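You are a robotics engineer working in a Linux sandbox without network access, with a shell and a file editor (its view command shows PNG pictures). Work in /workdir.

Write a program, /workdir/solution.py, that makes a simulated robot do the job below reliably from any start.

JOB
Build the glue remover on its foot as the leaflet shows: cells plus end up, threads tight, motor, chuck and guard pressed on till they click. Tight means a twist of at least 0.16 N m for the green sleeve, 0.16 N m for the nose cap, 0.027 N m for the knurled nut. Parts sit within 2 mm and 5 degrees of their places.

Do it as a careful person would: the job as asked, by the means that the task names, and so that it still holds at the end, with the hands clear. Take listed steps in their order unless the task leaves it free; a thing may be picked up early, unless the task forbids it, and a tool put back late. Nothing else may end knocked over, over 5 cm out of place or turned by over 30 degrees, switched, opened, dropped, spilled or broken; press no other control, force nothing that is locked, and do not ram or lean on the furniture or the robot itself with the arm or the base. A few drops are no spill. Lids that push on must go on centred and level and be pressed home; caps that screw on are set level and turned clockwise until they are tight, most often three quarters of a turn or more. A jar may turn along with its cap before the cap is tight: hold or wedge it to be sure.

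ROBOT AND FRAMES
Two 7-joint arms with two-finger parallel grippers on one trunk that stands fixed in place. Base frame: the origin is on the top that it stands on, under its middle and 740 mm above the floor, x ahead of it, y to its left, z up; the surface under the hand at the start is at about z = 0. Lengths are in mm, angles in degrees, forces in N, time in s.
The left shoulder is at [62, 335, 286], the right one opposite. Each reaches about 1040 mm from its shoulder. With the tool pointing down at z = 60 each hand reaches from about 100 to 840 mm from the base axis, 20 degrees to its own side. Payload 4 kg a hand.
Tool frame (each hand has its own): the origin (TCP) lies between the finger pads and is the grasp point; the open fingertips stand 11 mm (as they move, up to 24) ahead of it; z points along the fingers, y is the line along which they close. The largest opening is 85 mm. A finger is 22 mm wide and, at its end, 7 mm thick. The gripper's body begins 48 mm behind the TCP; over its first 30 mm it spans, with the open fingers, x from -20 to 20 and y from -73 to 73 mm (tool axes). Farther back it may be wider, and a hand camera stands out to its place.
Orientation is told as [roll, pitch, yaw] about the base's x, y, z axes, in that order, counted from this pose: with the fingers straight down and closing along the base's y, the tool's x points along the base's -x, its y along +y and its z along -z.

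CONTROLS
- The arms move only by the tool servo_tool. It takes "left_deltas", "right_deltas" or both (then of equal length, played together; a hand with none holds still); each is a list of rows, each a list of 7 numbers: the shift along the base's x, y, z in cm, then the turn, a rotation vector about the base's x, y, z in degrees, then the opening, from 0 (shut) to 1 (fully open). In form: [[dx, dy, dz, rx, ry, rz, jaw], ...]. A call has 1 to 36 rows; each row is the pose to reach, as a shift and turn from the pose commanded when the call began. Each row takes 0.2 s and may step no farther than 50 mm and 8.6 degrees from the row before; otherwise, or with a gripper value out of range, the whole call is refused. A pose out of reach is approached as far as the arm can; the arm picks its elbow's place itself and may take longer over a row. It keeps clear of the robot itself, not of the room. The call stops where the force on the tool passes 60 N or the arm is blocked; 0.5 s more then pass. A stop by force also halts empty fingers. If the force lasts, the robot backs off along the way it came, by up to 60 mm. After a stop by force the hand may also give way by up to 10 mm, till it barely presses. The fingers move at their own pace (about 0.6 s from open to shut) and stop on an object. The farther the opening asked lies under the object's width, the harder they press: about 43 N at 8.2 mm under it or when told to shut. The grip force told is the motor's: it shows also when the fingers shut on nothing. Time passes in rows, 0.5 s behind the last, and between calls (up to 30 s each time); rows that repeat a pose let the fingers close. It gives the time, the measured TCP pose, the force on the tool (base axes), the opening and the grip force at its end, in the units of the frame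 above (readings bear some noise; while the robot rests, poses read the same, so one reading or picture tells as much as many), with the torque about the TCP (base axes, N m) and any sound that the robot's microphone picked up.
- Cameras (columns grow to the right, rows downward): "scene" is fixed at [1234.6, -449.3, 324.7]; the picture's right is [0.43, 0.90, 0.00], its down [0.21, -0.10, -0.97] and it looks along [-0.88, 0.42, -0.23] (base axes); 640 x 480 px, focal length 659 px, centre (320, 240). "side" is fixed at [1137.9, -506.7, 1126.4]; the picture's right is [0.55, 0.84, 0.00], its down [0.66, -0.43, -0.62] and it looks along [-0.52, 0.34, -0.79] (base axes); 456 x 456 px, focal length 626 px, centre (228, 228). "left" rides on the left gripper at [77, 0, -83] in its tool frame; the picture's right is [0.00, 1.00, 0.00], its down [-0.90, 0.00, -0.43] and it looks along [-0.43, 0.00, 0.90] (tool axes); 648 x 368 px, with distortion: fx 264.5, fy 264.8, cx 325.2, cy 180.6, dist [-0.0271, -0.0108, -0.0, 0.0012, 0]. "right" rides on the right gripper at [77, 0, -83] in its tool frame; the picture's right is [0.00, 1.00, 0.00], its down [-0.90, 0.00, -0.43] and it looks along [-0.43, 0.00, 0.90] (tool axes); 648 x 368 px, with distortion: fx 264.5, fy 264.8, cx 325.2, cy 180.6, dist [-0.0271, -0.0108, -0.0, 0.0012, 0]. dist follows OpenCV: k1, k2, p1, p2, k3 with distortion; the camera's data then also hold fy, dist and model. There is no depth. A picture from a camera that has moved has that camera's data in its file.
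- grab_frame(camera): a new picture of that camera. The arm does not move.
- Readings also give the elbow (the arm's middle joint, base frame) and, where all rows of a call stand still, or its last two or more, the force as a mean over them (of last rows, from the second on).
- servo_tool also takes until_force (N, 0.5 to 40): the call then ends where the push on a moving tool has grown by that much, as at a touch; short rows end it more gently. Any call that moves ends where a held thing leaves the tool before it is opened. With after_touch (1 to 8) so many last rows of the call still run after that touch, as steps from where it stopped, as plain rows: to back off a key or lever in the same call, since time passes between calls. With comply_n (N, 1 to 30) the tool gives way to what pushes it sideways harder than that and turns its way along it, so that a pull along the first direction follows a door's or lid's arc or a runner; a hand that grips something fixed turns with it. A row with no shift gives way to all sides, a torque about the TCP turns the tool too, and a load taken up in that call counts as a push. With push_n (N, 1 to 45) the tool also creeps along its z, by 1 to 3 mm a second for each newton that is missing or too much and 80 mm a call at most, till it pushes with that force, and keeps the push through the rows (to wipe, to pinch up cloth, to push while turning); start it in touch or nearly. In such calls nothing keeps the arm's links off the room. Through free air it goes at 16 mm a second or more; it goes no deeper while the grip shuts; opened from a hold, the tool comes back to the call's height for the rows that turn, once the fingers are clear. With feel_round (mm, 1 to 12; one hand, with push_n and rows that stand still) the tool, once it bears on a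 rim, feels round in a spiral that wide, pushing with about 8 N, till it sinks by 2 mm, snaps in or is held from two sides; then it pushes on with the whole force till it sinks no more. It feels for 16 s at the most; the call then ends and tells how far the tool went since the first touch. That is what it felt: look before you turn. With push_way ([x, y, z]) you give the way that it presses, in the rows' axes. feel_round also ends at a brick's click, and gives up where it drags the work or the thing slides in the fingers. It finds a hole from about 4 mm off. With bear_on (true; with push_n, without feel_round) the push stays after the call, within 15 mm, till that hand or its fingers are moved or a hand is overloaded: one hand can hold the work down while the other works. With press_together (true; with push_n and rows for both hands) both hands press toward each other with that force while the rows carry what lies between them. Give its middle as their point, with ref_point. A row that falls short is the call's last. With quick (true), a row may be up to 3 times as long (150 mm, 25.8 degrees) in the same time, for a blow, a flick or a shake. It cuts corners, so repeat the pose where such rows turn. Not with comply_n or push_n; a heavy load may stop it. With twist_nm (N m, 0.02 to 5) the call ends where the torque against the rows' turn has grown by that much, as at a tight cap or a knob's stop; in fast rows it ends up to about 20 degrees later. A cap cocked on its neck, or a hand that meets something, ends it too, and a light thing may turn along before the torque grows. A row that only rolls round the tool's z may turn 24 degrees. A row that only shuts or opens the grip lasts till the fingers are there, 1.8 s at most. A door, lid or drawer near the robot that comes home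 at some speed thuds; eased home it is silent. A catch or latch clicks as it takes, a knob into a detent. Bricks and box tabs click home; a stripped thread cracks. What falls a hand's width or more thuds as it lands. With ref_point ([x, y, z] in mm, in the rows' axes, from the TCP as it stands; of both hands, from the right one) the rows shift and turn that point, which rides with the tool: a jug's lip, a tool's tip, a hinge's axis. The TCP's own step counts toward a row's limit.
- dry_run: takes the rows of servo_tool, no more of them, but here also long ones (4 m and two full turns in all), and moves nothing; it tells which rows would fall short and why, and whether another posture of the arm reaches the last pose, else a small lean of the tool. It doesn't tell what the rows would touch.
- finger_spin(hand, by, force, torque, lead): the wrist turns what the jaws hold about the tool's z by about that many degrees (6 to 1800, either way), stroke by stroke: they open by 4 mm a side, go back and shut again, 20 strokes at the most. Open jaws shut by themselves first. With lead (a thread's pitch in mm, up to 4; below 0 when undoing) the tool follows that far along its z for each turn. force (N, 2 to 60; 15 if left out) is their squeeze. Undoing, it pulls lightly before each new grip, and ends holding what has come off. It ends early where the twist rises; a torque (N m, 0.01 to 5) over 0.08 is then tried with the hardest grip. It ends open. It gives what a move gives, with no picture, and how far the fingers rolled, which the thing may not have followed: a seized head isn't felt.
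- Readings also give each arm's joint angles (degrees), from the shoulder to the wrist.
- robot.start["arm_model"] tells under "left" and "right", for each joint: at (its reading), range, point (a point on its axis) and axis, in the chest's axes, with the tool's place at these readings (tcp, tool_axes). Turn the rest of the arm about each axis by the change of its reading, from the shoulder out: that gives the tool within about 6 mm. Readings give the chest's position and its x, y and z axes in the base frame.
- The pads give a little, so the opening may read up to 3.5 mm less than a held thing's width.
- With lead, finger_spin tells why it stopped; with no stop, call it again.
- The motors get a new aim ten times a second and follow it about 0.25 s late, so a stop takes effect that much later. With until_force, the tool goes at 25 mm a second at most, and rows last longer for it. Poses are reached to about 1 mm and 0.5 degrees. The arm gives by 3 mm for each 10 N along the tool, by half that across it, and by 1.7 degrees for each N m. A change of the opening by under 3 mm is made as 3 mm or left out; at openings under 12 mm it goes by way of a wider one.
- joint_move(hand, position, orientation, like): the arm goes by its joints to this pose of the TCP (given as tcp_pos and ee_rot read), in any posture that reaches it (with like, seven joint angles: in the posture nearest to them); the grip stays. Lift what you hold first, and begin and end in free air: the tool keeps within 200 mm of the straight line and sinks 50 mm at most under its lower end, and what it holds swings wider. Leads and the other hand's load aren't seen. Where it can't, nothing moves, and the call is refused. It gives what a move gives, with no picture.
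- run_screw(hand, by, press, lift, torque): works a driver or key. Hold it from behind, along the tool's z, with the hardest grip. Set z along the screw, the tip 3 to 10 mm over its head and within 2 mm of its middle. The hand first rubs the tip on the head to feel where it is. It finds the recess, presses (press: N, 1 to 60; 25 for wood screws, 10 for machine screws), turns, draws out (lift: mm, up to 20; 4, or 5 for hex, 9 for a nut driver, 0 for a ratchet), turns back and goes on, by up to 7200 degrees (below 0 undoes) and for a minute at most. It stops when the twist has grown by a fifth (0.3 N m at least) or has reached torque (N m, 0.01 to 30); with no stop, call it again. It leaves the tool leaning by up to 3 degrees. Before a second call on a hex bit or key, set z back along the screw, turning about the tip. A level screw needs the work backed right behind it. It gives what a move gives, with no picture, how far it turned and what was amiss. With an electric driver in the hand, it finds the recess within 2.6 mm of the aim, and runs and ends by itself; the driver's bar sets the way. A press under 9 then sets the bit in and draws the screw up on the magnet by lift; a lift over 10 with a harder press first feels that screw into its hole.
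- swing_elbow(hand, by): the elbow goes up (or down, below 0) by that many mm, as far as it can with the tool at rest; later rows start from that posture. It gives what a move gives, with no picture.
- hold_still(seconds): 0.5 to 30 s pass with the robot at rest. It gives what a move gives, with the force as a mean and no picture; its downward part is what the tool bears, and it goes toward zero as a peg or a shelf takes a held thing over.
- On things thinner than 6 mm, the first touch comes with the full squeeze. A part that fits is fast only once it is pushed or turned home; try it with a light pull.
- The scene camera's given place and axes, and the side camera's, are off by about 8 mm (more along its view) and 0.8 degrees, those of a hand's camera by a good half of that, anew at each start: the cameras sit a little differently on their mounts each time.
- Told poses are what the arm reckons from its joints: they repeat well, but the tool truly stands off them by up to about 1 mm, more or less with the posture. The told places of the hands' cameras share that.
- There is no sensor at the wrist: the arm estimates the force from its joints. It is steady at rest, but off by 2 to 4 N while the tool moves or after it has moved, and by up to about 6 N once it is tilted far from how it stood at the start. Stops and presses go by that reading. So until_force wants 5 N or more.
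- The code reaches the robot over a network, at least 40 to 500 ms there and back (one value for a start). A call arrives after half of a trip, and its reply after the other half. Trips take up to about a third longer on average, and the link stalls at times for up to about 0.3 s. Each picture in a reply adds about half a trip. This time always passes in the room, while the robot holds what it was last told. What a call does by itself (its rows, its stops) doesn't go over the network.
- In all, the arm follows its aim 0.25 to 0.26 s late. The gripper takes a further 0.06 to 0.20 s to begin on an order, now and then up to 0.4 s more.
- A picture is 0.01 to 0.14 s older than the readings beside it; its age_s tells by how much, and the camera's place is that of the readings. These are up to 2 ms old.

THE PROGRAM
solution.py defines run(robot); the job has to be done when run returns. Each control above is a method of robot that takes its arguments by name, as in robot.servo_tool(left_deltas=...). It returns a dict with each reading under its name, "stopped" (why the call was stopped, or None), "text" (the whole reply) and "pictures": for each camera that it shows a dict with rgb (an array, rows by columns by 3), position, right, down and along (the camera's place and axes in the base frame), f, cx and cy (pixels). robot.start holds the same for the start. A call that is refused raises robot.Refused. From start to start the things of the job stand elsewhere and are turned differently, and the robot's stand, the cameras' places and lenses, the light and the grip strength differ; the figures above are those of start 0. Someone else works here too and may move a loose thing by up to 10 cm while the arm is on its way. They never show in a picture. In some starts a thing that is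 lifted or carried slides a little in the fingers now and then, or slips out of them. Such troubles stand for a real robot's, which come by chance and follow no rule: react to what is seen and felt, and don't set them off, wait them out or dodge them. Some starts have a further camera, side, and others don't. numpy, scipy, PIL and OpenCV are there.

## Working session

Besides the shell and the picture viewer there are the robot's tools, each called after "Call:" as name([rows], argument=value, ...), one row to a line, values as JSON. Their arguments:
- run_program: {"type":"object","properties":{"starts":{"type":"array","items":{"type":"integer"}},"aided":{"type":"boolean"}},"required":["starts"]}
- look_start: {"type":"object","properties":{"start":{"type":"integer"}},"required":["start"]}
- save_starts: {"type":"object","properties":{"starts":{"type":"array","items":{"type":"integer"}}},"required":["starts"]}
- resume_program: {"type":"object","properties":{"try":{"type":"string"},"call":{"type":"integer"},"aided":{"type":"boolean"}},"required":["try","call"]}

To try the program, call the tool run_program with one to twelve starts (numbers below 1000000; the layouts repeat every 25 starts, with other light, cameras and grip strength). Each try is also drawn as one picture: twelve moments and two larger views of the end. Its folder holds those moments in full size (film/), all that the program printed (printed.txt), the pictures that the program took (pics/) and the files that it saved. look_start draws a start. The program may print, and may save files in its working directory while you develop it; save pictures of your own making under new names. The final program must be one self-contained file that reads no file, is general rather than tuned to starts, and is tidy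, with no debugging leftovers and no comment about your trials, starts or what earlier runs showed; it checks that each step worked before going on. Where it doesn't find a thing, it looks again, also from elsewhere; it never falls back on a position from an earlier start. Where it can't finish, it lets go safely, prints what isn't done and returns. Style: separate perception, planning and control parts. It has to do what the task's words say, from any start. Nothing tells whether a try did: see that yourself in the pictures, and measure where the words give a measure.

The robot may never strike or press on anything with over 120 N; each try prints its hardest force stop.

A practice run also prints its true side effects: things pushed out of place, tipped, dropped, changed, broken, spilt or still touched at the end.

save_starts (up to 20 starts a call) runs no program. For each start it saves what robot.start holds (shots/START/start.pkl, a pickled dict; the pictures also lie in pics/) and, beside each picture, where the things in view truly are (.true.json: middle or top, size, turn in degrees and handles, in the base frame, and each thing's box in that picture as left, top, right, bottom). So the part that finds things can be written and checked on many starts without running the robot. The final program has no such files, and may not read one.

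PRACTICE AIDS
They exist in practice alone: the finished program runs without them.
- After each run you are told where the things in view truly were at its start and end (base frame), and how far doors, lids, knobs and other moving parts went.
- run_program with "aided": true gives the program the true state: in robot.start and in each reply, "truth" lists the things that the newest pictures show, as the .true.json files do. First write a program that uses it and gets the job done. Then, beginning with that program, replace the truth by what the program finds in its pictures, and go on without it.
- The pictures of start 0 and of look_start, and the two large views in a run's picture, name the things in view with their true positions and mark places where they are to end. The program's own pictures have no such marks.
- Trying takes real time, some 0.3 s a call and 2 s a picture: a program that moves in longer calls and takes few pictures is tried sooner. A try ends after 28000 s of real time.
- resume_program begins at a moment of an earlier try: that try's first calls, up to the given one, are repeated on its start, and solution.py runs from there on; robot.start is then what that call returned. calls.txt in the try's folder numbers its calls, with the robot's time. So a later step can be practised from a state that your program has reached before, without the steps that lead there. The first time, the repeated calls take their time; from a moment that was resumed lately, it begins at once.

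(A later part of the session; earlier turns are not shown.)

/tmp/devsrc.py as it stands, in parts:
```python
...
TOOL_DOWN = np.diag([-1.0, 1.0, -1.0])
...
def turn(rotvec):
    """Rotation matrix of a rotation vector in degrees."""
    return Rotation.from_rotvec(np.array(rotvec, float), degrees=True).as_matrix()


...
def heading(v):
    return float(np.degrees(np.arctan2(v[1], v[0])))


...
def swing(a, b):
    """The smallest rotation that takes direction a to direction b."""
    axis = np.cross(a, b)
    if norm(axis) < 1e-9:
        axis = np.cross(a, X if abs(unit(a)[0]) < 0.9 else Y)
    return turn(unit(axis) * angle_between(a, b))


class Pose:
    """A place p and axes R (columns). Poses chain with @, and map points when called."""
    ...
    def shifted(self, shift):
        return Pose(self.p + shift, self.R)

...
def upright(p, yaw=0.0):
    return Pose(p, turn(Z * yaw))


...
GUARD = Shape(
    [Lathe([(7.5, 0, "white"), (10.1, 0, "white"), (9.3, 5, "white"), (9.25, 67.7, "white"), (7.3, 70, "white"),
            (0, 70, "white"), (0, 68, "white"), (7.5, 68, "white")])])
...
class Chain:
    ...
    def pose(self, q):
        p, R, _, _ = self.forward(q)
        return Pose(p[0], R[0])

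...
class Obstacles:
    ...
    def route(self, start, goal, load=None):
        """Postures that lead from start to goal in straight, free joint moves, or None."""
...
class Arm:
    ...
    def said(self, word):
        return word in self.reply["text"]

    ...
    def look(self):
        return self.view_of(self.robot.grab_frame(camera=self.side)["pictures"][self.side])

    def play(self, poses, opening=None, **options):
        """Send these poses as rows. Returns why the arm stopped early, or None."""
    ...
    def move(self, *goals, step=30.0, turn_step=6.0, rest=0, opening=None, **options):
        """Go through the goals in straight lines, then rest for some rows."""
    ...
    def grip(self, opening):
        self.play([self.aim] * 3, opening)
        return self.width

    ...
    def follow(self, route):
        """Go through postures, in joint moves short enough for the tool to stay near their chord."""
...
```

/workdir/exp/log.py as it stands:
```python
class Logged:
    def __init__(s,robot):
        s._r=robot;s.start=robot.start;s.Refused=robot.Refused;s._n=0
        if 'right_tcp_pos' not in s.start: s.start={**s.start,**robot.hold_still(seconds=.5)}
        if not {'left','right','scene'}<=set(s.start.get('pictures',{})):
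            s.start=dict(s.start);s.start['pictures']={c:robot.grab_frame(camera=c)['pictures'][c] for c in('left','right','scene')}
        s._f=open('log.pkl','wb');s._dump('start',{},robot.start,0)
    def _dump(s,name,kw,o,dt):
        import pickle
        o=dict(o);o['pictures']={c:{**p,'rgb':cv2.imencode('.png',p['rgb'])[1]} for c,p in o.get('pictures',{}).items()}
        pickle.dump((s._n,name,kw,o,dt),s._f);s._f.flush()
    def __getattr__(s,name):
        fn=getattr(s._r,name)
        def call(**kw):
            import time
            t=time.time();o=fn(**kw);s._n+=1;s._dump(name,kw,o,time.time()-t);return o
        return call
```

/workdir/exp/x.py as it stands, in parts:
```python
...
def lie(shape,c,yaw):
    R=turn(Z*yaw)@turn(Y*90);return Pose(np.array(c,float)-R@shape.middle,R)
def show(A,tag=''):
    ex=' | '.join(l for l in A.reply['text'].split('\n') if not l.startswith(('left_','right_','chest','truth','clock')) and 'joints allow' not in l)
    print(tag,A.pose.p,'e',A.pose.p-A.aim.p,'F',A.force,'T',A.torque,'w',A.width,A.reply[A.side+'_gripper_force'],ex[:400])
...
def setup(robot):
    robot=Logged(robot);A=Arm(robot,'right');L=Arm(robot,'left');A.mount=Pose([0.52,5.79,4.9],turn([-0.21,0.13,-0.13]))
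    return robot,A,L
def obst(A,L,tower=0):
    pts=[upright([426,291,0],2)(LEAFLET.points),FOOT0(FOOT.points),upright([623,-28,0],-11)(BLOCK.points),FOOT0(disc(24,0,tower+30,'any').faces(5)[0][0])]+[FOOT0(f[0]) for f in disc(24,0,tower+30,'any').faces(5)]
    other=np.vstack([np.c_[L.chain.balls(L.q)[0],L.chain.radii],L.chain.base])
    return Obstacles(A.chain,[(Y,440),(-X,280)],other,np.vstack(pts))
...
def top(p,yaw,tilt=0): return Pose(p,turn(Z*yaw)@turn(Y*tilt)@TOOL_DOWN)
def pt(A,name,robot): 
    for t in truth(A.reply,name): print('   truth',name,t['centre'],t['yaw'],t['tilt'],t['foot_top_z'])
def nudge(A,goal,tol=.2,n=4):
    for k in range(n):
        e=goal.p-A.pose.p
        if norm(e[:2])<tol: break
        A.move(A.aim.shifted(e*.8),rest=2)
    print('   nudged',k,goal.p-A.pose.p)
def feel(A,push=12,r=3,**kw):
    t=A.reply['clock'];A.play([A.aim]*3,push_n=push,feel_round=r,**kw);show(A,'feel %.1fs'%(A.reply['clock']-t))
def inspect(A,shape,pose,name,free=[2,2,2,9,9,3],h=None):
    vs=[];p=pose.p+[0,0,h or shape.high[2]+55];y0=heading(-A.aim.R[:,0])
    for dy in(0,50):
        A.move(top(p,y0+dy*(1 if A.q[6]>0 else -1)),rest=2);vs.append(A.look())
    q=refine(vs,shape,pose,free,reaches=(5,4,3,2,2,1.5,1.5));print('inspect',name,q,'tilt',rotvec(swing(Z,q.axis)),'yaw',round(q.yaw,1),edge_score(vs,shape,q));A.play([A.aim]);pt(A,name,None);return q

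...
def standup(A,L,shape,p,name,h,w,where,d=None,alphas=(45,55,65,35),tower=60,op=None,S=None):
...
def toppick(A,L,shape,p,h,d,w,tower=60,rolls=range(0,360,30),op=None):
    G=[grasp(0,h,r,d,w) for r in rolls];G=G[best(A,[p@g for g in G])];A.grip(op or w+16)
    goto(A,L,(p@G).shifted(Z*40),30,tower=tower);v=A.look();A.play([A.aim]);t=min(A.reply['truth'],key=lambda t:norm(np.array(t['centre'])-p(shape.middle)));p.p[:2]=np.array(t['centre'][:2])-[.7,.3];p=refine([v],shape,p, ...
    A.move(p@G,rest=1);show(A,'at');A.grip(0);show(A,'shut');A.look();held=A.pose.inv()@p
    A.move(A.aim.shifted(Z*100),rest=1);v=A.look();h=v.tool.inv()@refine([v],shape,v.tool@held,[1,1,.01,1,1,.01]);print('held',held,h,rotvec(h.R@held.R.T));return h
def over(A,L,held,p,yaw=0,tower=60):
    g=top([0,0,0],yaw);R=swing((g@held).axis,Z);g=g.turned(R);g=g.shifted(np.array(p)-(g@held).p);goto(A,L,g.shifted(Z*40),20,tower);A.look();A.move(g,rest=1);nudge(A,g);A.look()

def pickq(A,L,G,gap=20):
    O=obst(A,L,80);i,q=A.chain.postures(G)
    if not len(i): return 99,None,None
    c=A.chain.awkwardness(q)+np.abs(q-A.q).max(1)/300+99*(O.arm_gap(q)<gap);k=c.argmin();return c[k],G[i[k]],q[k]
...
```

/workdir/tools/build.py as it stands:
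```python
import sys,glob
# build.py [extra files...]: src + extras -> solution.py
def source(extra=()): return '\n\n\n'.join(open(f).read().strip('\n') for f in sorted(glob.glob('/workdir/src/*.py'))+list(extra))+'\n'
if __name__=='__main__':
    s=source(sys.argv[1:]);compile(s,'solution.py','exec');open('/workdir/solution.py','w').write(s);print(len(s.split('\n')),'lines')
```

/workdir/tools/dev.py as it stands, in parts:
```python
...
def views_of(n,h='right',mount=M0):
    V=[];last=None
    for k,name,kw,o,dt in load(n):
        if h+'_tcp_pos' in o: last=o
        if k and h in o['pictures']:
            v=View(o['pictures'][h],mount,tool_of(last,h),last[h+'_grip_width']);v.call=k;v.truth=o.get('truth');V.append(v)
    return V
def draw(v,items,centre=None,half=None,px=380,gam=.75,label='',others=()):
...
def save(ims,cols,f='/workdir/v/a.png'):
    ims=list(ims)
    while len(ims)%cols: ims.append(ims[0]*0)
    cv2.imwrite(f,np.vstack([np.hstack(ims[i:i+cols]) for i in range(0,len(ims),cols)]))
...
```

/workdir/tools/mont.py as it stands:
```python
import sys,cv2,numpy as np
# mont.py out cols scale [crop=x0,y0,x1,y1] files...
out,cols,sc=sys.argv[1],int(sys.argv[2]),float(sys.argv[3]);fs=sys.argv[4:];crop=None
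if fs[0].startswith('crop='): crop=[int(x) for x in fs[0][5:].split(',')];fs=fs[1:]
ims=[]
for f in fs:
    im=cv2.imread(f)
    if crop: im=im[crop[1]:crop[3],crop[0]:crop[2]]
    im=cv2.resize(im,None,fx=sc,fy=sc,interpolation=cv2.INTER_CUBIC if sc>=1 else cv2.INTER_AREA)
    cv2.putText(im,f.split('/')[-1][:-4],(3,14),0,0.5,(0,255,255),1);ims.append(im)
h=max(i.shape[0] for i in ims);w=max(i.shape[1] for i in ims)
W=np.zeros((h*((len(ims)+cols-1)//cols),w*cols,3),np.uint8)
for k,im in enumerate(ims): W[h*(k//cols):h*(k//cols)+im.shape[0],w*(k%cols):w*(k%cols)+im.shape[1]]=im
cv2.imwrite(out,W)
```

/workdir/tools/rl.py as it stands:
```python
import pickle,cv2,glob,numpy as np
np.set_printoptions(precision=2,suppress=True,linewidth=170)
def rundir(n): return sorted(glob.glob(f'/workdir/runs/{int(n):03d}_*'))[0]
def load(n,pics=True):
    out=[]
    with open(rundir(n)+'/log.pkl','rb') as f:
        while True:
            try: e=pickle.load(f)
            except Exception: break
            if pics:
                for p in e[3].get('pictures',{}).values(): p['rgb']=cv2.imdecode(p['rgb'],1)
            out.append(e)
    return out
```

Call:
resume_program(try="024_start0", call=485, aided=true)

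```text
start 0: the program ran to its end; ended at 1152 s after 39 calls; force stops 0; side effects: none; picture: runs/025_start0/film.png
truly, at the start (base frame, mm): purple cell middle [349.0, 24.0, 18.0], turned -151.0 degrees; purple cell middle [306.0, -209.0, 18.0], turned 15.0 degrees; contact bridge middle [88.0, 158.0, 8.0], turned 36.0 degrees; round board middle [549.0, -14.0, 27.0], turned -11.0 degrees; motor cup middle [152.0, -142.0, 8.0], turned -91.0 degrees; steel rod middle [706.0, -43.0, 28.0], turned -11.0 degrees; silver motor middle [424.0, -105.0, 14.0], turned -158.0 degrees; green sleeve middle [218.0, -68.0, 23.0], turned -100.0 degrees; nose cap middle [317.0, 134.0, 10.0], turned -33.0 degrees; brass chuck middle [749.0, -109.0, 6.0], turned 58.0 degrees; knurled nut middle [332.0, 71.0, 6.0], turned 109.0 degrees; rod guard middle [446.0, 48.0, 10.0], turned -21.0 degrees; leaflet middle [426.0, 291.0, 133.0], turned 2.0 degrees; parts block middle [623.0, -28.0, 13.0], turned -11.0 degrees
truly, at the end (base frame, mm): steel rod middle [400.0, -35.0, 150.0], turned 103.0 degrees; green sleeve middle [400.0, -35.0, 61.0], turned -62.0 degrees; nose cap middle [400.0, -35.0, 104.0], turned 70.0 degrees; brass chuck middle [400.0, -36.0, 127.0], turned -145.0 degrees; knurled nut middle [400.0, -36.0, 137.0], turned -174.0 degrees; rod guard middle [446.0, 48.0, 10.0], turned -21.0 degrees; parts block middle [623.0, -28.0, 13.0], turned -11.0 degrees; leaflet middle [426.0, 291.0, 133.0], turned 2.0 degrees
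80, 'force': 10, 'torque': 0.05, 'lead': 0.75} 18.6s yaw 119.6 [399.1 -35.7 156.4] e [0. 0. 0.] F [-0.5 -2.7 -0.6] T [ 0.36  0.09 -0.2 ] w 21.8 0.0 fingers rolled: 180.0 | strokes: 3
   truth knurled nut [400.0, -35.0, 136.0] 65.0 0 [130.0, 142.0]
   truth brass chuck [400.0, -35.0, 126.0] 71.0 0 [114.0, 138.0]
spin {'by': 180, 'force': 10, 'torque': 0.05, 'lead': 0.75} 13.6s yaw 141.0 [399.4 -35.9 156. ] e [0. 0. 0.] F [ 0.9 -0.1  0.1] T [0.08 0.11 0.11] w 22.6 0.1 fingers rolled: 28.0 | strokes: 2 | stopped: the twist at the wrist rose to the torque asked for
   truth knurled nut [400.0, -34.0, 136.0] 30.0 0 [130.0, 142.0]
   truth brass chuck [400.0, -34.0, 126.0] 59.0 0 [114.0, 138.0]
spin {'by': 90, 'force': 15, 'torque': 0.05, 'lead': 0.75} 11.2s yaw 130.4 [399.5 -35.6 156. ] e [0. 0. 0.] F [ 0.3 -0.5 -0.3] T [ 0.23  0.   -0.06] w 21.4 0.0 fingers rolled: 2.0 | strokes: 2 | stopped: the twist at the wrist rose to the torque asked for
   truth knurled nut [399.0, -36.0, 136.0] 20.0 1 [130.0, 142.0]
   truth brass chuck [399.0, -35.0, 126.0] 49.0 1 [114.0, 138.0]
spin {'by': 90, 'force': 15, 'torque': 0.08, 'lead': 0.75} 11.6s yaw 117.0 [399.5 -35.4 156.1] e [0. 0. 0.] F [ 1.  -1.5  0.3] T [ 0.48  0.33 -0.22] w 21.4 0.0 fingers rolled: 2.0 | strokes: 2 | stopped: the twist at the wrist rose to the torque asked for
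   truth knurled nut [399.0, -35.0, 136.0] 7.0 0 [130.0, 143.0]
   truth brass chuck [399.0, -35.0, 126.0] 36.0 0 [114.0, 138.0]
spin {'by': 90, 'force': 15, 'torque': 0.12, 'lead': 0.75} 11.9s yaw 96.8 [399.5 -35.9 156.1] e [0. 0. 0.] F [ 1.1 -0.7 -0.2] T [0.18 0.13 0.1 ] w 21.4 0.0 fingers rolled: 9.0 | strokes: 2 | stopped: the twist at the wrist rose to the torque asked for
   truth knurled nut [399.0, -35.0, 137.0] -12.0 0 [130.0, 143.0]
   truth brass chuck [399.0, -35.0, 126.0] 17.0 0 [114.0, 138.0]
spin {'by': 90, 'force': 15, 'torque': 0.2, 'lead': 0.75} 17.9s yaw 30.2 [400.2 -35.8 156.2] e [0. 0. 0.] F [ 0.5 -0.1 -1. ] T [0.08 0.04 0.1 ] w 21.8 0.0 fingers rolled: 90.0 | strokes: 3
   truth knurled nut [400.0, -35.0, 137.0] -107.0 0 [131.0, 143.0]
   truth brass chuck [400.0, -35.0, 127.0] -78.0 0 [115.0, 139.0]
spin {'by': 90, 'force': 15, 'torque': 0.3, 'lead': 0.75} 20.5s yaw 60.3 [400.2 -36.  156.5] e [0. 0. 0.] F [ 0.6 -0.9 -0.7] T [ 0.25  0.16 -0.12] w 21.8 0.0 fingers rolled: 90.0 | strokes: 2
   truth knurled nut [400.0, -36.0, 137.0] -174.0 0 [131.0, 143.0]
   truth brass chuck [400.0, -36.0, 127.0] -145.0 0 [115.0, 139.0]
```

```bash
cd /workdir; head -18 runs/025_start0/printed.txt | cut -c1-250; grep -n "finger_spin" runs/025_start0/calls.txt | tail -12; cat > /tmp/t.py <<'E'
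exec(open('/workdir/tools/dev.py').read())
V=views_of(24);print([v.call for v in V])
ims=[draw(v,[],v.tool([0,0,32]),30,px=300,label=str(v.call)) for k,v in enumerate(V)]
V=views_of(25)
ims=ims[2:]+[draw(v,[],v.tool([0,0,32]),30,px=300,label=str(v.call)) for k,v in enumerate(V[-1:])]
save(ims,5)
E
python3 /tmp/t.py
```

```text
spin {'by': 180, 'force': 10, 'torque': 0.05, 'lead': 0.75} 9.5s yaw 120.0 [399.4 -35.7 157.6] e [0. 0. 0.] F [-0.1 -0.9 -1.4] T [ 0.28 -0.01  0.04] w 21.4 0.0 fingers rolled: 180.0 | strokes: 2
   truth knurled nut [400.0, -35.0, 138.0] -131.0 0 [132.0, 144.0]
   truth brass chuck [400.0, -35.0, 126.0] 71.0 0 [114.0, 138.0]
spin {'by': 180, 'force': 10, 'torque': 0.05, 'lead': 0.75} 18.9s yaw 119.9 [399.1 -36.  157.3] e [0. 0. 0.] F [ 0.7 -1.   0.7] T [ 0.17  0.17 -0.16] w 21.8 0.0 fingers rolled: 180.0 | strokes: 3
   truth knurled nut [400.0, -34.0, 138.0] 52.0 0 [132.0, 144.0]
   truth brass chuck [400.0, -34.0, 126.0] 72.0 0 [114.0, 138.0]
spin {'by': 180, 'force': 10, 'torque': 0.05, 'lead': 0.75} 18.6s yaw 120.0 [399.  -36.  157.1] e [0. 0. 0.] F [-0.3 -2.2  0. ] T [ 0.37  0.04 -0.11] w 21.8 0.1 fingers rolled: 180.0 | strokes: 3
   truth knurled nut [400.0, -36.0, 137.0] -124.0 0 [131.0, 143.0]
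   truth brass chuck [400.0, -36.0, 126.0] 71.0 0 [114.0, 138.0]
spin {'by': 180, 'force': 10, 'torque': 0.05, 'lead': 0.75} 18.6s yaw 120.3 [399.1 -35.6 156.9] e [0. 0. 0.] F [ 0.7 -0.8 -0.4] T [ 0.17  0.07 -0.09] w 21.8 0.1 fingers rolled: 180.0 | strokes: 3
   truth knurled nut [400.0, -34.0, 137.0] 60.0 0 [131.0, 143.0]
   truth brass chuck [400.0, -34.0, 126.0] 71.0 0 [114.0, 138.0]
spin {'by': 180, 'force': 10, 'torque': 0.05, 'lead': 0.75} 18.0s yaw 120.0 [398.9 -35.5 156.4] e [0. 0. 0.] F [-0.1 -0.6 -0.1] T [ 0.1   0.05 -0.11] w 21.8 0.0 fingers rolled: 180.0 | strokes: 3
   truth knurled nut [400.0, -36.0, 137.0] -118.0 0 [131.0, 143.0]
   truth brass chuck [400.0, -36.0, 126.0] 71.0 0 [114.0, 138.0]
spin {'by': 180, 'force': 10, 'torque': 0.05, 'lead': 0.75} 18.6s yaw 119.6 [399.1 -35.7 156.4] e [0. 0. 0.] F [-0.5 -2.7 -0.6] T [ 0.36  0.09 -0.2 ] w 21.8 0.0 fingers rolled: 180.0 | strokes: 3
   truth knurled nut [400.0, -35.0, 136.0] 65.0 0 [130.0, 142.0]
   truth brass chuck [400.0, -35.0, 126.0] 71.0 0 [114.0, 138.0]
489:489 959.9 s finger_spin
492:492 979.8 s finger_spin
495:495 999.4 s finger_spin
498:498 1019.1 s finger_spin
501:501 1038.2 s finger_spin
504:504 1057.9 s finger_spin
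507:507 1072.6 s finger_spin
510:510 1084.9 s finger_spin
513:513 1097.6 s finger_spin
516:516 1110.6 s finger_spin
519:519 1129.6 s finger_spin
522:522 1151.2 s finger_spin
[5, 11, 17, 19, 21, 24, 27, 30, 36, 38, 42, 44, 50, 54, 56, 60, 66, 68, 70]
```

View /workdir/v/a.png

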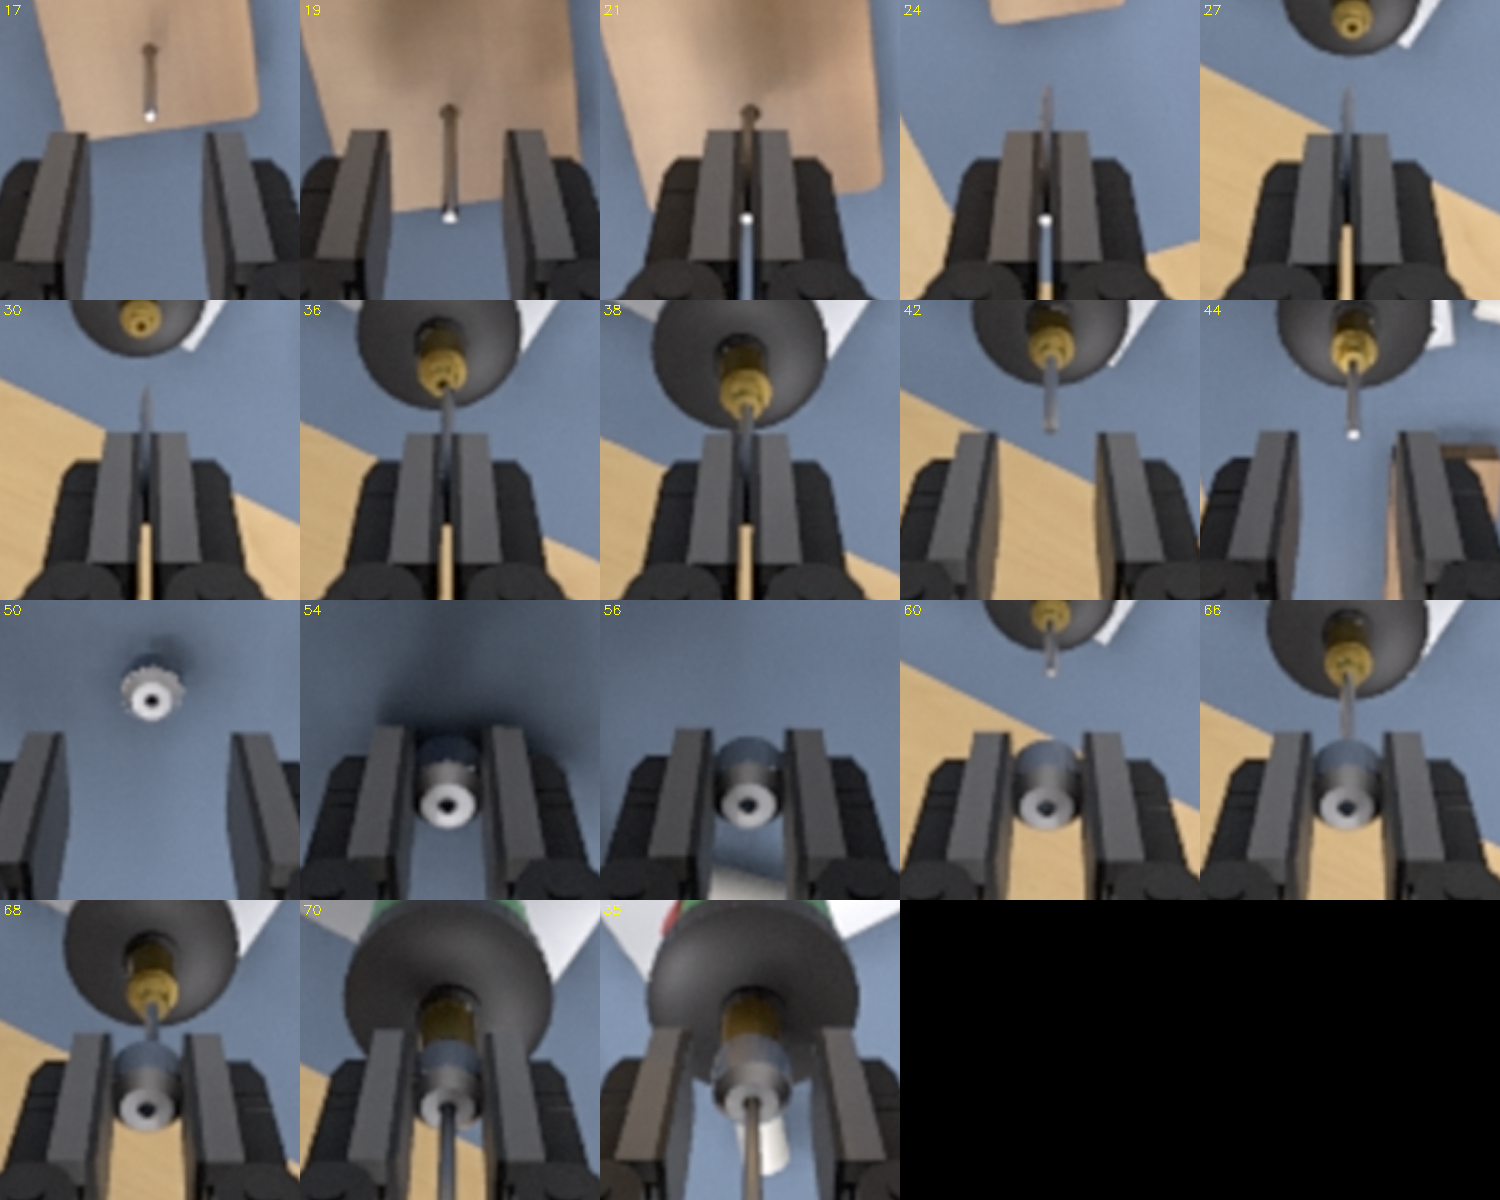

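```bash
cd /workdir
cat > exp/e15.py <<'E'
def run(robot):
    robot,A,L=setup(robot);A.move(A.aim.shifted(Z*60))
    p=standup(A,L,GUARD,lie(GUARD,[445.3,47.7,9.8],-111),'rod guard',40,18.6,[520,-200],d=4,tower=150,alphas=(45,55,35,65,75))
    held=toppick(A,L,GUARD,p,55,8,18.6,tower=150)
    over(A,L,held,[399.6,-35.3,180],-60,tower=150)
    A.move(A.aim.shifted(-Z*32),step=4,until_force=5);show(A,'down');print('bottom',A.pose@held);A.look()
    A.move(A.aim.shifted(-Z*45),step=2,until_force=5);show(A,'down');print('bottom',A.pose@held);A.look()
    if (A.pose@held).p[2]>116: feel(A,9,2);print('bottom',A.pose@held);A.look();A.move(A.aim.shifted(-Z*((A.pose@held).p[2]-105)),step=2,until_force=5);show(A,'down');print('bottom',A.pose@held);A.look()
    for f in(10,16,22,28):
        A.play([A.aim]*8,push_n=f);show(A,'push %d'%f);print('bottom',A.pose@held);pt(A,'rod guard',robot)
        if A.said('heard'): break
    A.look();A.grip(30);A.move(A.aim.shifted(Z*40));inspect(A,GUARD,upright([399.6,-35.3,110]),'rod guard',[1,1,1,3,3,.01])
    robot.grab_frame(camera='scene')
E
python3 tools/build.py exp/log.py exp/x.py exp/e15.py
```

```text
941 lines
```

Call:
resume_program(try="025_start0", call=509, aided=true)

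```text
start 0: the program crashed; ended at 1077 s after 5 calls; force stops 0; side effects: none; picture: runs/026_start0/film.png
truly, at the start (base frame, mm): purple cell middle [349.0, 24.0, 18.0], turned -151.0 degrees; purple cell middle [306.0, -209.0, 18.0], turned 15.0 degrees; contact bridge middle [88.0, 158.0, 8.0], turned 36.0 degrees; round board middle [549.0, -14.0, 27.0], turned -11.0 degrees; motor cup middle [152.0, -142.0, 8.0], turned -91.0 degrees; steel rod middle [706.0, -43.0, 28.0], turned -11.0 degrees; silver motor middle [424.0, -105.0, 14.0], turned -158.0 degrees; green sleeve middle [218.0, -68.0, 23.0], turned -100.0 degrees; nose cap middle [317.0, 134.0, 10.0], turned -33.0 degrees; brass chuck middle [749.0, -109.0, 6.0], turned 58.0 degrees; knurled nut middle [332.0, 71.0, 6.0], turned 109.0 degrees; rod guard middle [446.0, 48.0, 10.0], turned -21.0 degrees; leaflet middle [426.0, 291.0, 133.0], turned 2.0 degrees; parts block middle [623.0, -28.0, 13.0], turned -11.0 degrees
truly, at the end (base frame, mm): steel rod middle [400.0, -34.0, 149.0], turned -53.0 degrees; green sleeve middle [400.0, -35.0, 61.0], turned -62.0 degrees; nose cap middle [400.0, -35.0, 104.0], turned 70.0 degrees; brass chuck middle [400.0, -34.0, 126.0], turned 59.0 degrees; knurled nut middle [400.0, -34.0, 136.0], turned 30.0 degrees; rod guard middle [446.0, 48.0, 10.0], turned -21.0 degrees; parts block middle [623.0, -28.0, 13.0], turned -11.0 degrees; leaflet middle [426.0, 291.0, 133.0], turned 2.0 degrees
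standup 11.46979070723156 35
Traceback (most recent call last):
  File "solution.py", line 930, in run
    p=standup(A,L,GUARD,lie(GUARD,[445.3,47.7,9.8],-111),'rod guard',40,18.6,[520,-200],d=4,tower=150,alphas=(45,55,35,65,75))
  File "solution.py", line 893, in standup
    g=p@G;goto(A,L,g.shifted(Z*40),tower=tower);v=A.look();p=refine([v],shape,p,[2,2,.01,.01,.01,3]);print(p,heading(p.axis),edge_score([v],shape,p))
          ~~~~^^^^^^^^^^^^^^^^^^^^^^^^^^^^^^^^^
  File "solution.py", line 852, in goto
    if c.min()>500: raise Setback('no posture')
                    ^^^^^^^^^^^^^^^^^^^^^^^^^^^
<run_path>.Setback: no posture
```

```bash
cd /workdir; python3 - <<'E'
s=open('exp/e15.py').read()
s=s.replace("    p=standup(A,L,GUARD,lie(GUARD,[445.3,47.7,9.8],-111),'rod guard',40,","""    p=standup(A,L,GUARD,lie(GUARD,[445.3,47.7,9.8],-111),'rod guard',25,18.6,None,d=6,tower=150,alphas=(100,110),S=[lie(GUARD,[520,-200,12],y) for y in(60,80,100)])
    p=standup(A,L,GUARD,lie(GUARD,[*p(GUARD.middle)[:2],9.8],heading(p.axis)),'rod guard',40,""")
open('exp/e15.py','w').write(s)
E
python3 tools/build.py exp/log.py exp/x.py exp/e15.py
```

```text
942 lines
```

Call:
resume_program(try="025_start0", call=509, aided=true)

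```text
start 0: the program ran to its end; ended at 1204 s after 83 calls; force stops 0; side effects: none; picture: runs/027_start0/film.png
truly, at the start (base frame, mm): purple cell middle [349.0, 24.0, 18.0], turned -151.0 degrees; purple cell middle [306.0, -209.0, 18.0], turned 15.0 degrees; contact bridge middle [88.0, 158.0, 8.0], turned 36.0 degrees; round board middle [549.0, -14.0, 27.0], turned -11.0 degrees; motor cup middle [152.0, -142.0, 8.0], turned -91.0 degrees; steel rod middle [706.0, -43.0, 28.0], turned -11.0 degrees; silver motor middle [424.0, -105.0, 14.0], turned -158.0 degrees; green sleeve middle [218.0, -68.0, 23.0], turned -100.0 degrees; nose cap middle [317.0, 134.0, 10.0], turned -33.0 degrees; brass chuck middle [749.0, -109.0, 6.0], turned 58.0 degrees; knurled nut middle [332.0, 71.0, 6.0], turned 109.0 degrees; rod guard middle [446.0, 48.0, 10.0], turned -21.0 degrees; leaflet middle [426.0, 291.0, 133.0], turned 2.0 degrees; parts block middle [623.0, -28.0, 13.0], turned -11.0 degrees
truly, at the end (base frame, mm): green sleeve middle [400.0, -35.0, 61.0], turned -62.0 degrees; nose cap middle [400.0, -35.0, 104.0], turned 70.0 degrees; knurled nut middle [400.0, -34.0, 136.0], turned 35.0 degrees; rod guard middle [400.0, -35.0, 146.0], turned 17.0 degrees; parts block middle [623.0, -28.0, 13.0], turned -11.0 degrees; leaflet middle [426.0, 291.0, 133.0], turned 2.0 degrees
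 [0. 0. 0.] F [ 1.4 -0.3  1. ] T [0.01 0.   0.24] w 20.3 43.0 stopped in row 7 (right hand): the force on the tool changed by as much as was asked; the commanded pose now lies on the row's line, as far along as the tool got
bottom (520.4, -199.5, -0.1)
   truth rod guard [520.0, -200.0, 35.0] -170.0 0 [0.0, 70.0]
best 4 [ 15.62  39.14  -0.01  98.25   0.    42.62 -75.63] 0.16331613533234418
(520.7, -199.4, 0.2) 0.6898480315271435
at [ 520.7 -199.8   70.8] e [-0.05 -0.4  -0.54] F [0.5 1.  0. ] T [ 0.03 -0.08  0.11] w 34.3 0.1 
shut [ 520.7 -199.5   71. ] e [-0.05 -0.1  -0.34] F [0.4 1.  0.2] T [ 0.07 -0.09  0.09] w 19.5 43.2 
held (-0.1, 0.0, 70.8) (-0.1, 1.4, 70.8) [-0.61  1.2  -0.  ]
   nudged 3 [-0.14  0.01  0.08]
down [398.5 -33.9 218.3] e [-0.04  0.16 -0.67] F [-0.2 -0.8 -0.6] T [ 0.18  0.19 -0.17] w 19.5 43.0 
bottom (399.8, -35.1, 147.5)
down [398.9 -33.7 209.6] e [0. 0. 0.] F [0.6 0.4 0. ] T [-0.09  0.27 -0.13] w 19.5 42.4 stopped in row 8 (right hand): the force on the tool changed by as much as was asked; the commanded pose now lies on the row's line, as far along as the tool got
bottom (400.4, -34.7, 138.8)
feel 17.5s [397.2 -34.8 209.3] e [0. 0. 0.] F [-1.2 -0.1  8. ] T [ 0.26 -0.44  0.06] w 19.5 42.7 the right tool went since the first touch: [-1.7, -1.2, 0.0]
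bottom (399.1, -35.3, 138.5)
down [396.8 -34.5 209.1] e [0. 0. 0.] F [ 1.5 -0.1 -0.6] T [ 0.06 -0.04  0.05] w 19.5 42.5 stopped in row 4 (right hand): the force on the tool changed by as much as was asked; the commanded pose now lies on the row's line, as far along as the tool got
bottom (398.9, -35.1, 138.3)
push 10 [397.2 -35.2 189.3] e [0. 0. 0.] F [2.4 0.6 2.2] T [ 0.43 -0.23 -0.09] w 19.5 43.2 
bottom (399.0, -35.8, 118.5)
   truth rod guard [398.0, -36.0, 154.0] 10.0 1 [118.0, 189.0]
push 16 [397.4 -35.3 184.1] e [0. 0. 0.] F [-1.5 -0.1 16.3] T [ 0.07  0.1  -0.04] w 19.5 42.3 
bottom (398.9, -35.8, 113.3)
   truth rod guard [398.0, -36.0, 148.0] 10.0 1 [113.0, 183.0]
push 22 [397.5 -35.2 184. ] e [0. 0. 0.] F [-1.8 -1.2 22. ] T [-0.07  0.1  -0.04] w 19.5 42.8 
bottom (399.2, -35.8, 113.2)
   truth rod guard [398.0, -36.0, 148.0] 10.0 1 [113.0, 183.0]
push 28 [397.9 -35.3 183.9] e [0. 0. 0.] F [-2.9 -2.7 27.9] T [-0.09  0.17 -0.04] w 19.5 42.7 
bottom (399.7, -35.8, 113.1)
   truth rod guard [399.0, -36.0, 148.0] 11.0 1 [113.0, 183.0]
inspect rod guard (399.0, -34.3, 111.3) tilt [0.04 0.86 0.  ] yaw 0.0 0.5186911861875382
   truth rod guard [400.0, -35.0, 146.0] 17.0 0 [111.0, 181.0]
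```

```bash
cd /workdir; tail -1 runs/027_start0/calls.txt; cat > exp/e16.py <<'E'
def run(robot):
    robot,A,L=setup(robot);g=top([399.5,-35.2,181+24.1+5],-60)
    A.move(g.shifted(Z*15),opening=0,rest=4);A.move(g,rest=1);nudge(A,g)
    A.move(A.aim.shifted(-Z*10),step=1,until_force=5);show(A,'touch');print('top',A.pose.p[2]-24.1)
    for k in range(14):
        e=g.p-A.pose.p;e[2]=-1.5;A.move(A.aim.shifted(e*[.7,.7,1]),rest=2);show(A,'press');pt(A,'rod guard',robot)
        if A.said('heard') or A.force[2]>48: break
    A.move(A.aim.shifted(Z*30),opening=0);A.grip(85);inspect(A,GUARD,upright([399.6,-35.3,110]),'rod guard',[1,1,1,3,3,.01])
    A.move(A.aim.shifted(Z*60))
    lf=upright([426,291,0],2)@Pose([0,-22,132.5],turn(X*60.3))
    for u,v in((-110,60),(90,60),(-110,-50),(90,-50)):
        P=lf([u,v,0]);n=lf.axis;out=[]
        for r in(0,180):
            R=turn(n*r)@swing(-Z,-n)@turn(Z*90)@TOOL_DOWN;out.append(Pose(P+n*165-R@[40,0,-83],R))
        c,g,q=pickq(A,L,out,5);print(c)
        if c<50: A.follow(obst(A,L,160).route(A.q,q));A.play([A.aim]*2);A.look()
E
python3 tools/build.py exp/log.py exp/x.py exp/e16.py
```

```text
592 1204.2 s grab_frame
944 lines
```

Call:
resume_program(try="027_start0", call=591, aided=true)

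```text
start 0: the program ran to its end; ended at 1261 s after 39 calls; force stops 0; side effects: none; picture: runs/028_start0/film.png
truly, at the start (base frame, mm): purple cell middle [349.0, 24.0, 18.0], turned -151.0 degrees; purple cell middle [306.0, -209.0, 18.0], turned 15.0 degrees; contact bridge middle [88.0, 158.0, 8.0], turned 36.0 degrees; round board middle [549.0, -14.0, 27.0], turned -11.0 degrees; motor cup middle [152.0, -142.0, 8.0], turned -91.0 degrees; steel rod middle [706.0, -43.0, 28.0], turned -11.0 degrees; silver motor middle [424.0, -105.0, 14.0], turned -158.0 degrees; green sleeve middle [218.0, -68.0, 23.0], turned -100.0 degrees; nose cap middle [317.0, 134.0, 10.0], turned -33.0 degrees; brass chuck middle [749.0, -109.0, 6.0], turned 58.0 degrees; knurled nut middle [332.0, 71.0, 6.0], turned 109.0 degrees; rod guard middle [446.0, 48.0, 10.0], turned -21.0 degrees; leaflet middle [426.0, 291.0, 133.0], turned 2.0 degrees; parts block middle [623.0, -28.0, 13.0], turned -11.0 degrees
truly, at the end (base frame, mm): green sleeve middle [400.0, -35.0, 61.0], turned -62.0 degrees; nose cap middle [400.0, -35.0, 104.0], turned 70.0 degrees; knurled nut middle [400.0, -34.0, 136.0], turned 35.0 degrees; rod guard middle [400.0, -35.0, 145.0], turned 17.0 degrees; leaflet middle [426.0, 291.0, 133.0], turned 2.0 degrees; parts block middle [623.0, -28.0, 13.0], turned -11.0 degrees
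   nudged 3 [-0.3  0.   0.3]
touch [400.4 -34.8 205.3] e [0. 0. 0.] F [-0.1  0.4  0.1] T [-0.03  0.02  0.14] w 0.0 32.9 stopped in row 8 (right hand): the force on the tool changed by as much as was asked; the commanded pose now lies on the row's line, as far along as the tool got
top 181.20000000000002
press [398.9 -35.4 205.3] e [-0.87 -0.32  1.5 ] F [ 1.3 -0.3  4.3] T [0.11 0.15 0.14] w 0.0 32.7 
   truth rod guard [399.0, -35.0, 146.0] 17.0 1 [111.0, 182.0]
press [399.8 -34.6 204.7] e [-0.39  0.34  2.4 ] F [-0.3 -0.1  7.4] T [ 0.06 -0.13  0.15] w 0.0 33.4 
   truth rod guard [400.0, -35.0, 146.0] 17.0 0 [111.0, 181.0]
press [399.9 -34.8 204.6] e [-0.08  0.56  3.8 ] F [ 0.5 -0.1  9.4] T [ 0.07 -0.03  0.14] w 0.0 32.9 
   truth rod guard [400.0, -35.0, 146.0] 17.0 0 [111.0, 181.0]
press [399.4 -35.1 204.5] e [-0.3   0.54  5.2 ] F [ 0.8 -1.1 11.6] T [0.25 0.01 0.07] w 0.0 33.2 
   truth rod guard [399.0, -35.0, 146.0] 17.0 0 [111.0, 181.0]
press [400.  -34.9 204.4] e [0.23 0.81 6.6 ] F [ 0.9  0.  14.4] T [0.01 0.07 0.09] w 0.0 32.7 
   truth rod guard [400.0, -35.0, 146.0] 17.0 0 [111.0, 181.0]
press [399.6 -34.9 204.3] e [0.18 1.02 8.  ] F [ 1.  -0.3 15.5] T [0.09 0.05 0.1 ] w 0.0 32.6 
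   truth rod guard [400.0, -35.0, 146.0] 17.0 0 [111.0, 181.0]
press [400.2 -35.3 203.6] e [0.85 0.83 8.8 ] F [-1.  -0.8 16.6] T [ 0.21 -0.26  0.09] w 0.0 33.5 heard: snap
   truth rod guard [400.0, -35.0, 145.0] 17.0 0 [110.0, 180.0]
inspect rod guard (399.1, -34.5, 110.5) tilt [0.21 0.78 0.  ] yaw 0.0 0.5776317941623922
   truth rod guard [400.0, -35.0, 145.0] 17.0 0 [110.0, 180.0]
0.9221131607672526
0.46051808918853676
0.5828714051448198
0.5749428973315052
```

```bash
cd /workdir
python3 tools/mont.py v/a.png 2 1.25 $(ls runs/028_start0/pics/*right.png | tail -4)
```

```text
(no output)
```

View /workdir/v/a.png

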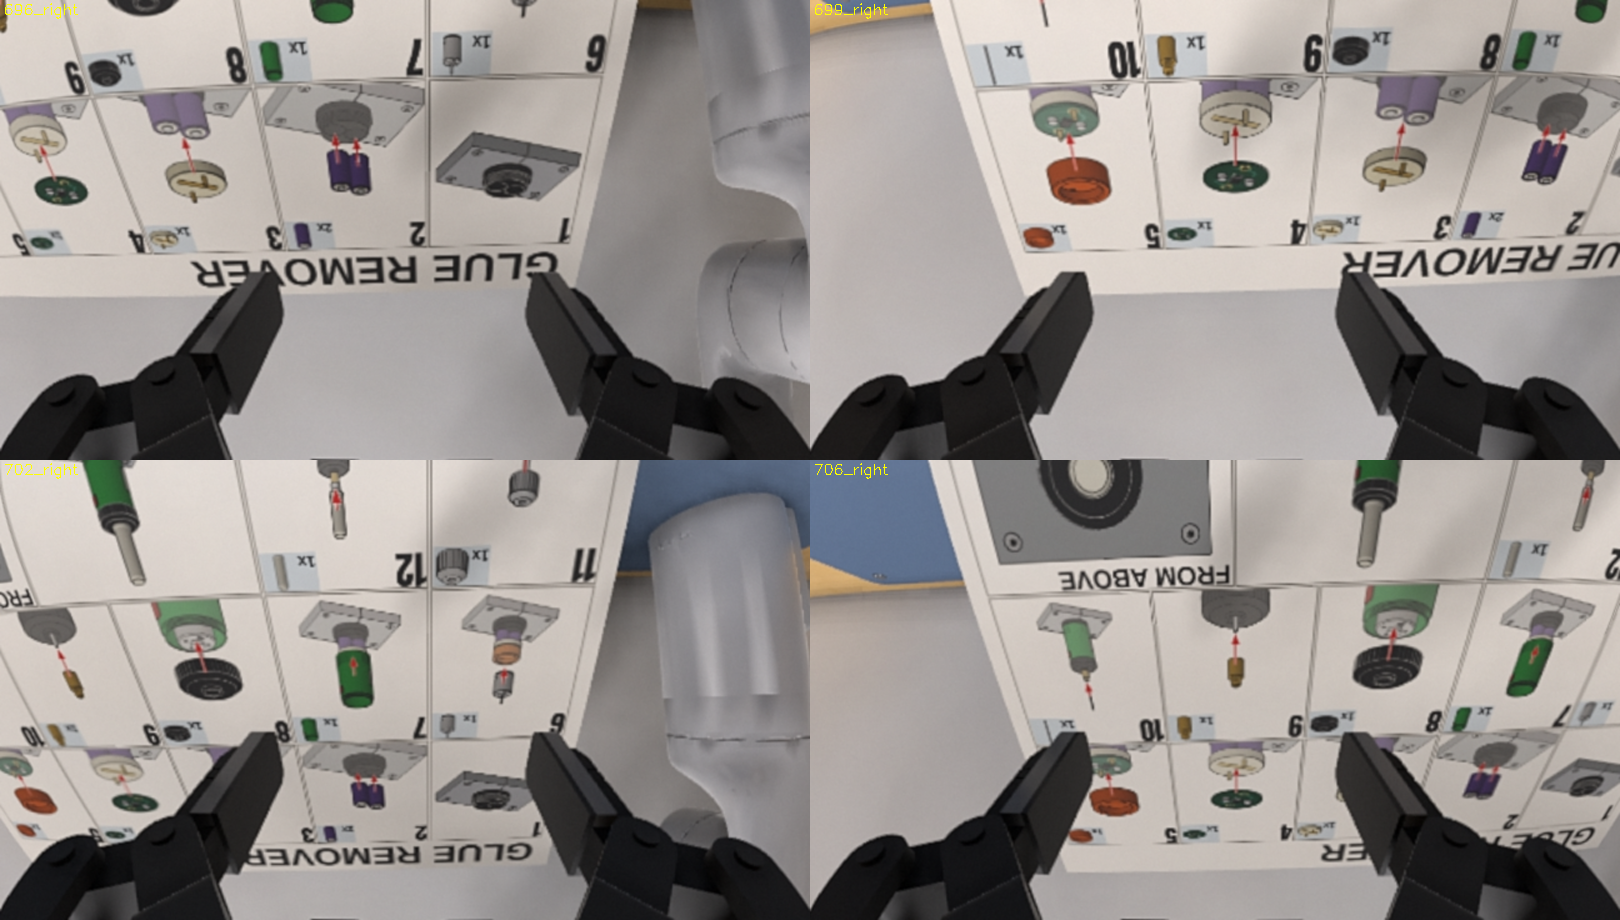

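```bash
cd /workdir; python3 tools/mont.py v/a.png 5 0.5 $(for i in $(seq 0 24); do ls shots/$i/pics/*scene.png; done)
```

```text
(no output)
```

View /workdir/v/a.png

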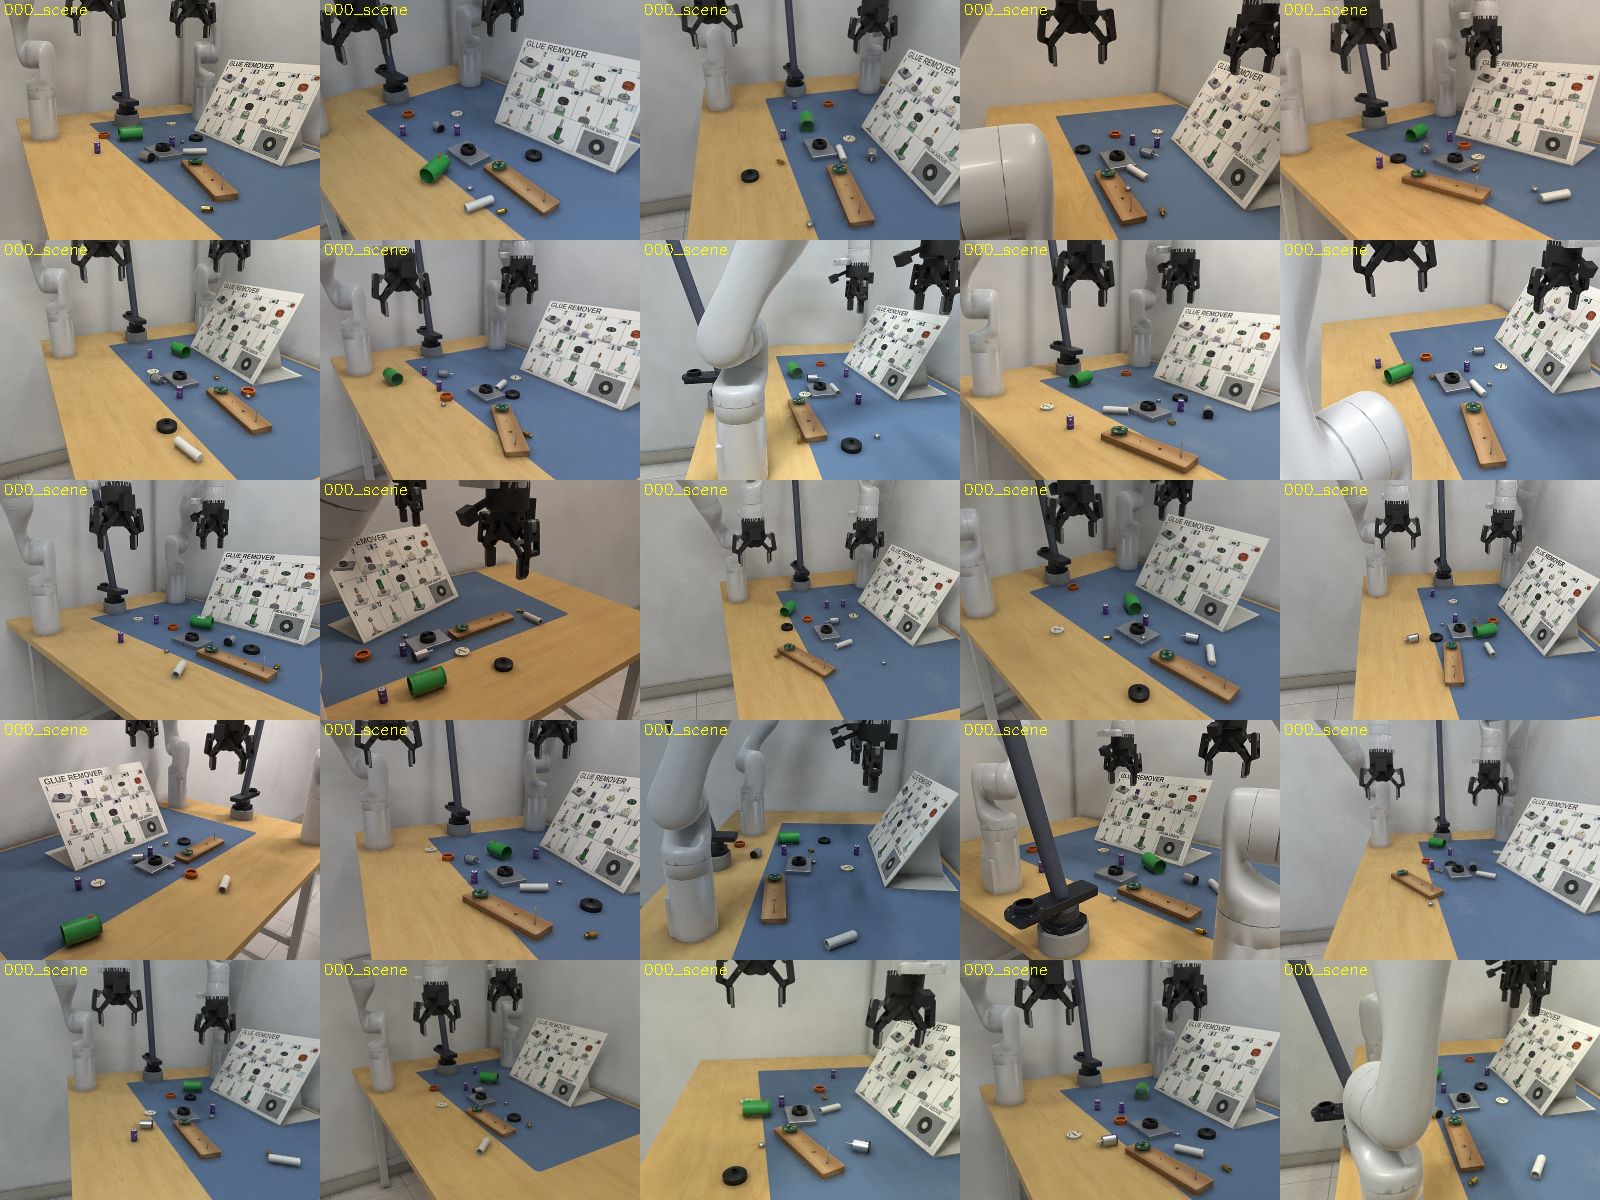

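```bash
cd /workdir; python3 tools/mont.py v/a.png 6 0.41 $(for i in $(seq 0 24); do ls shots/$i/pics/*left.png shots/$i/pics/*right.png; done)
```

```text
(no output)
```

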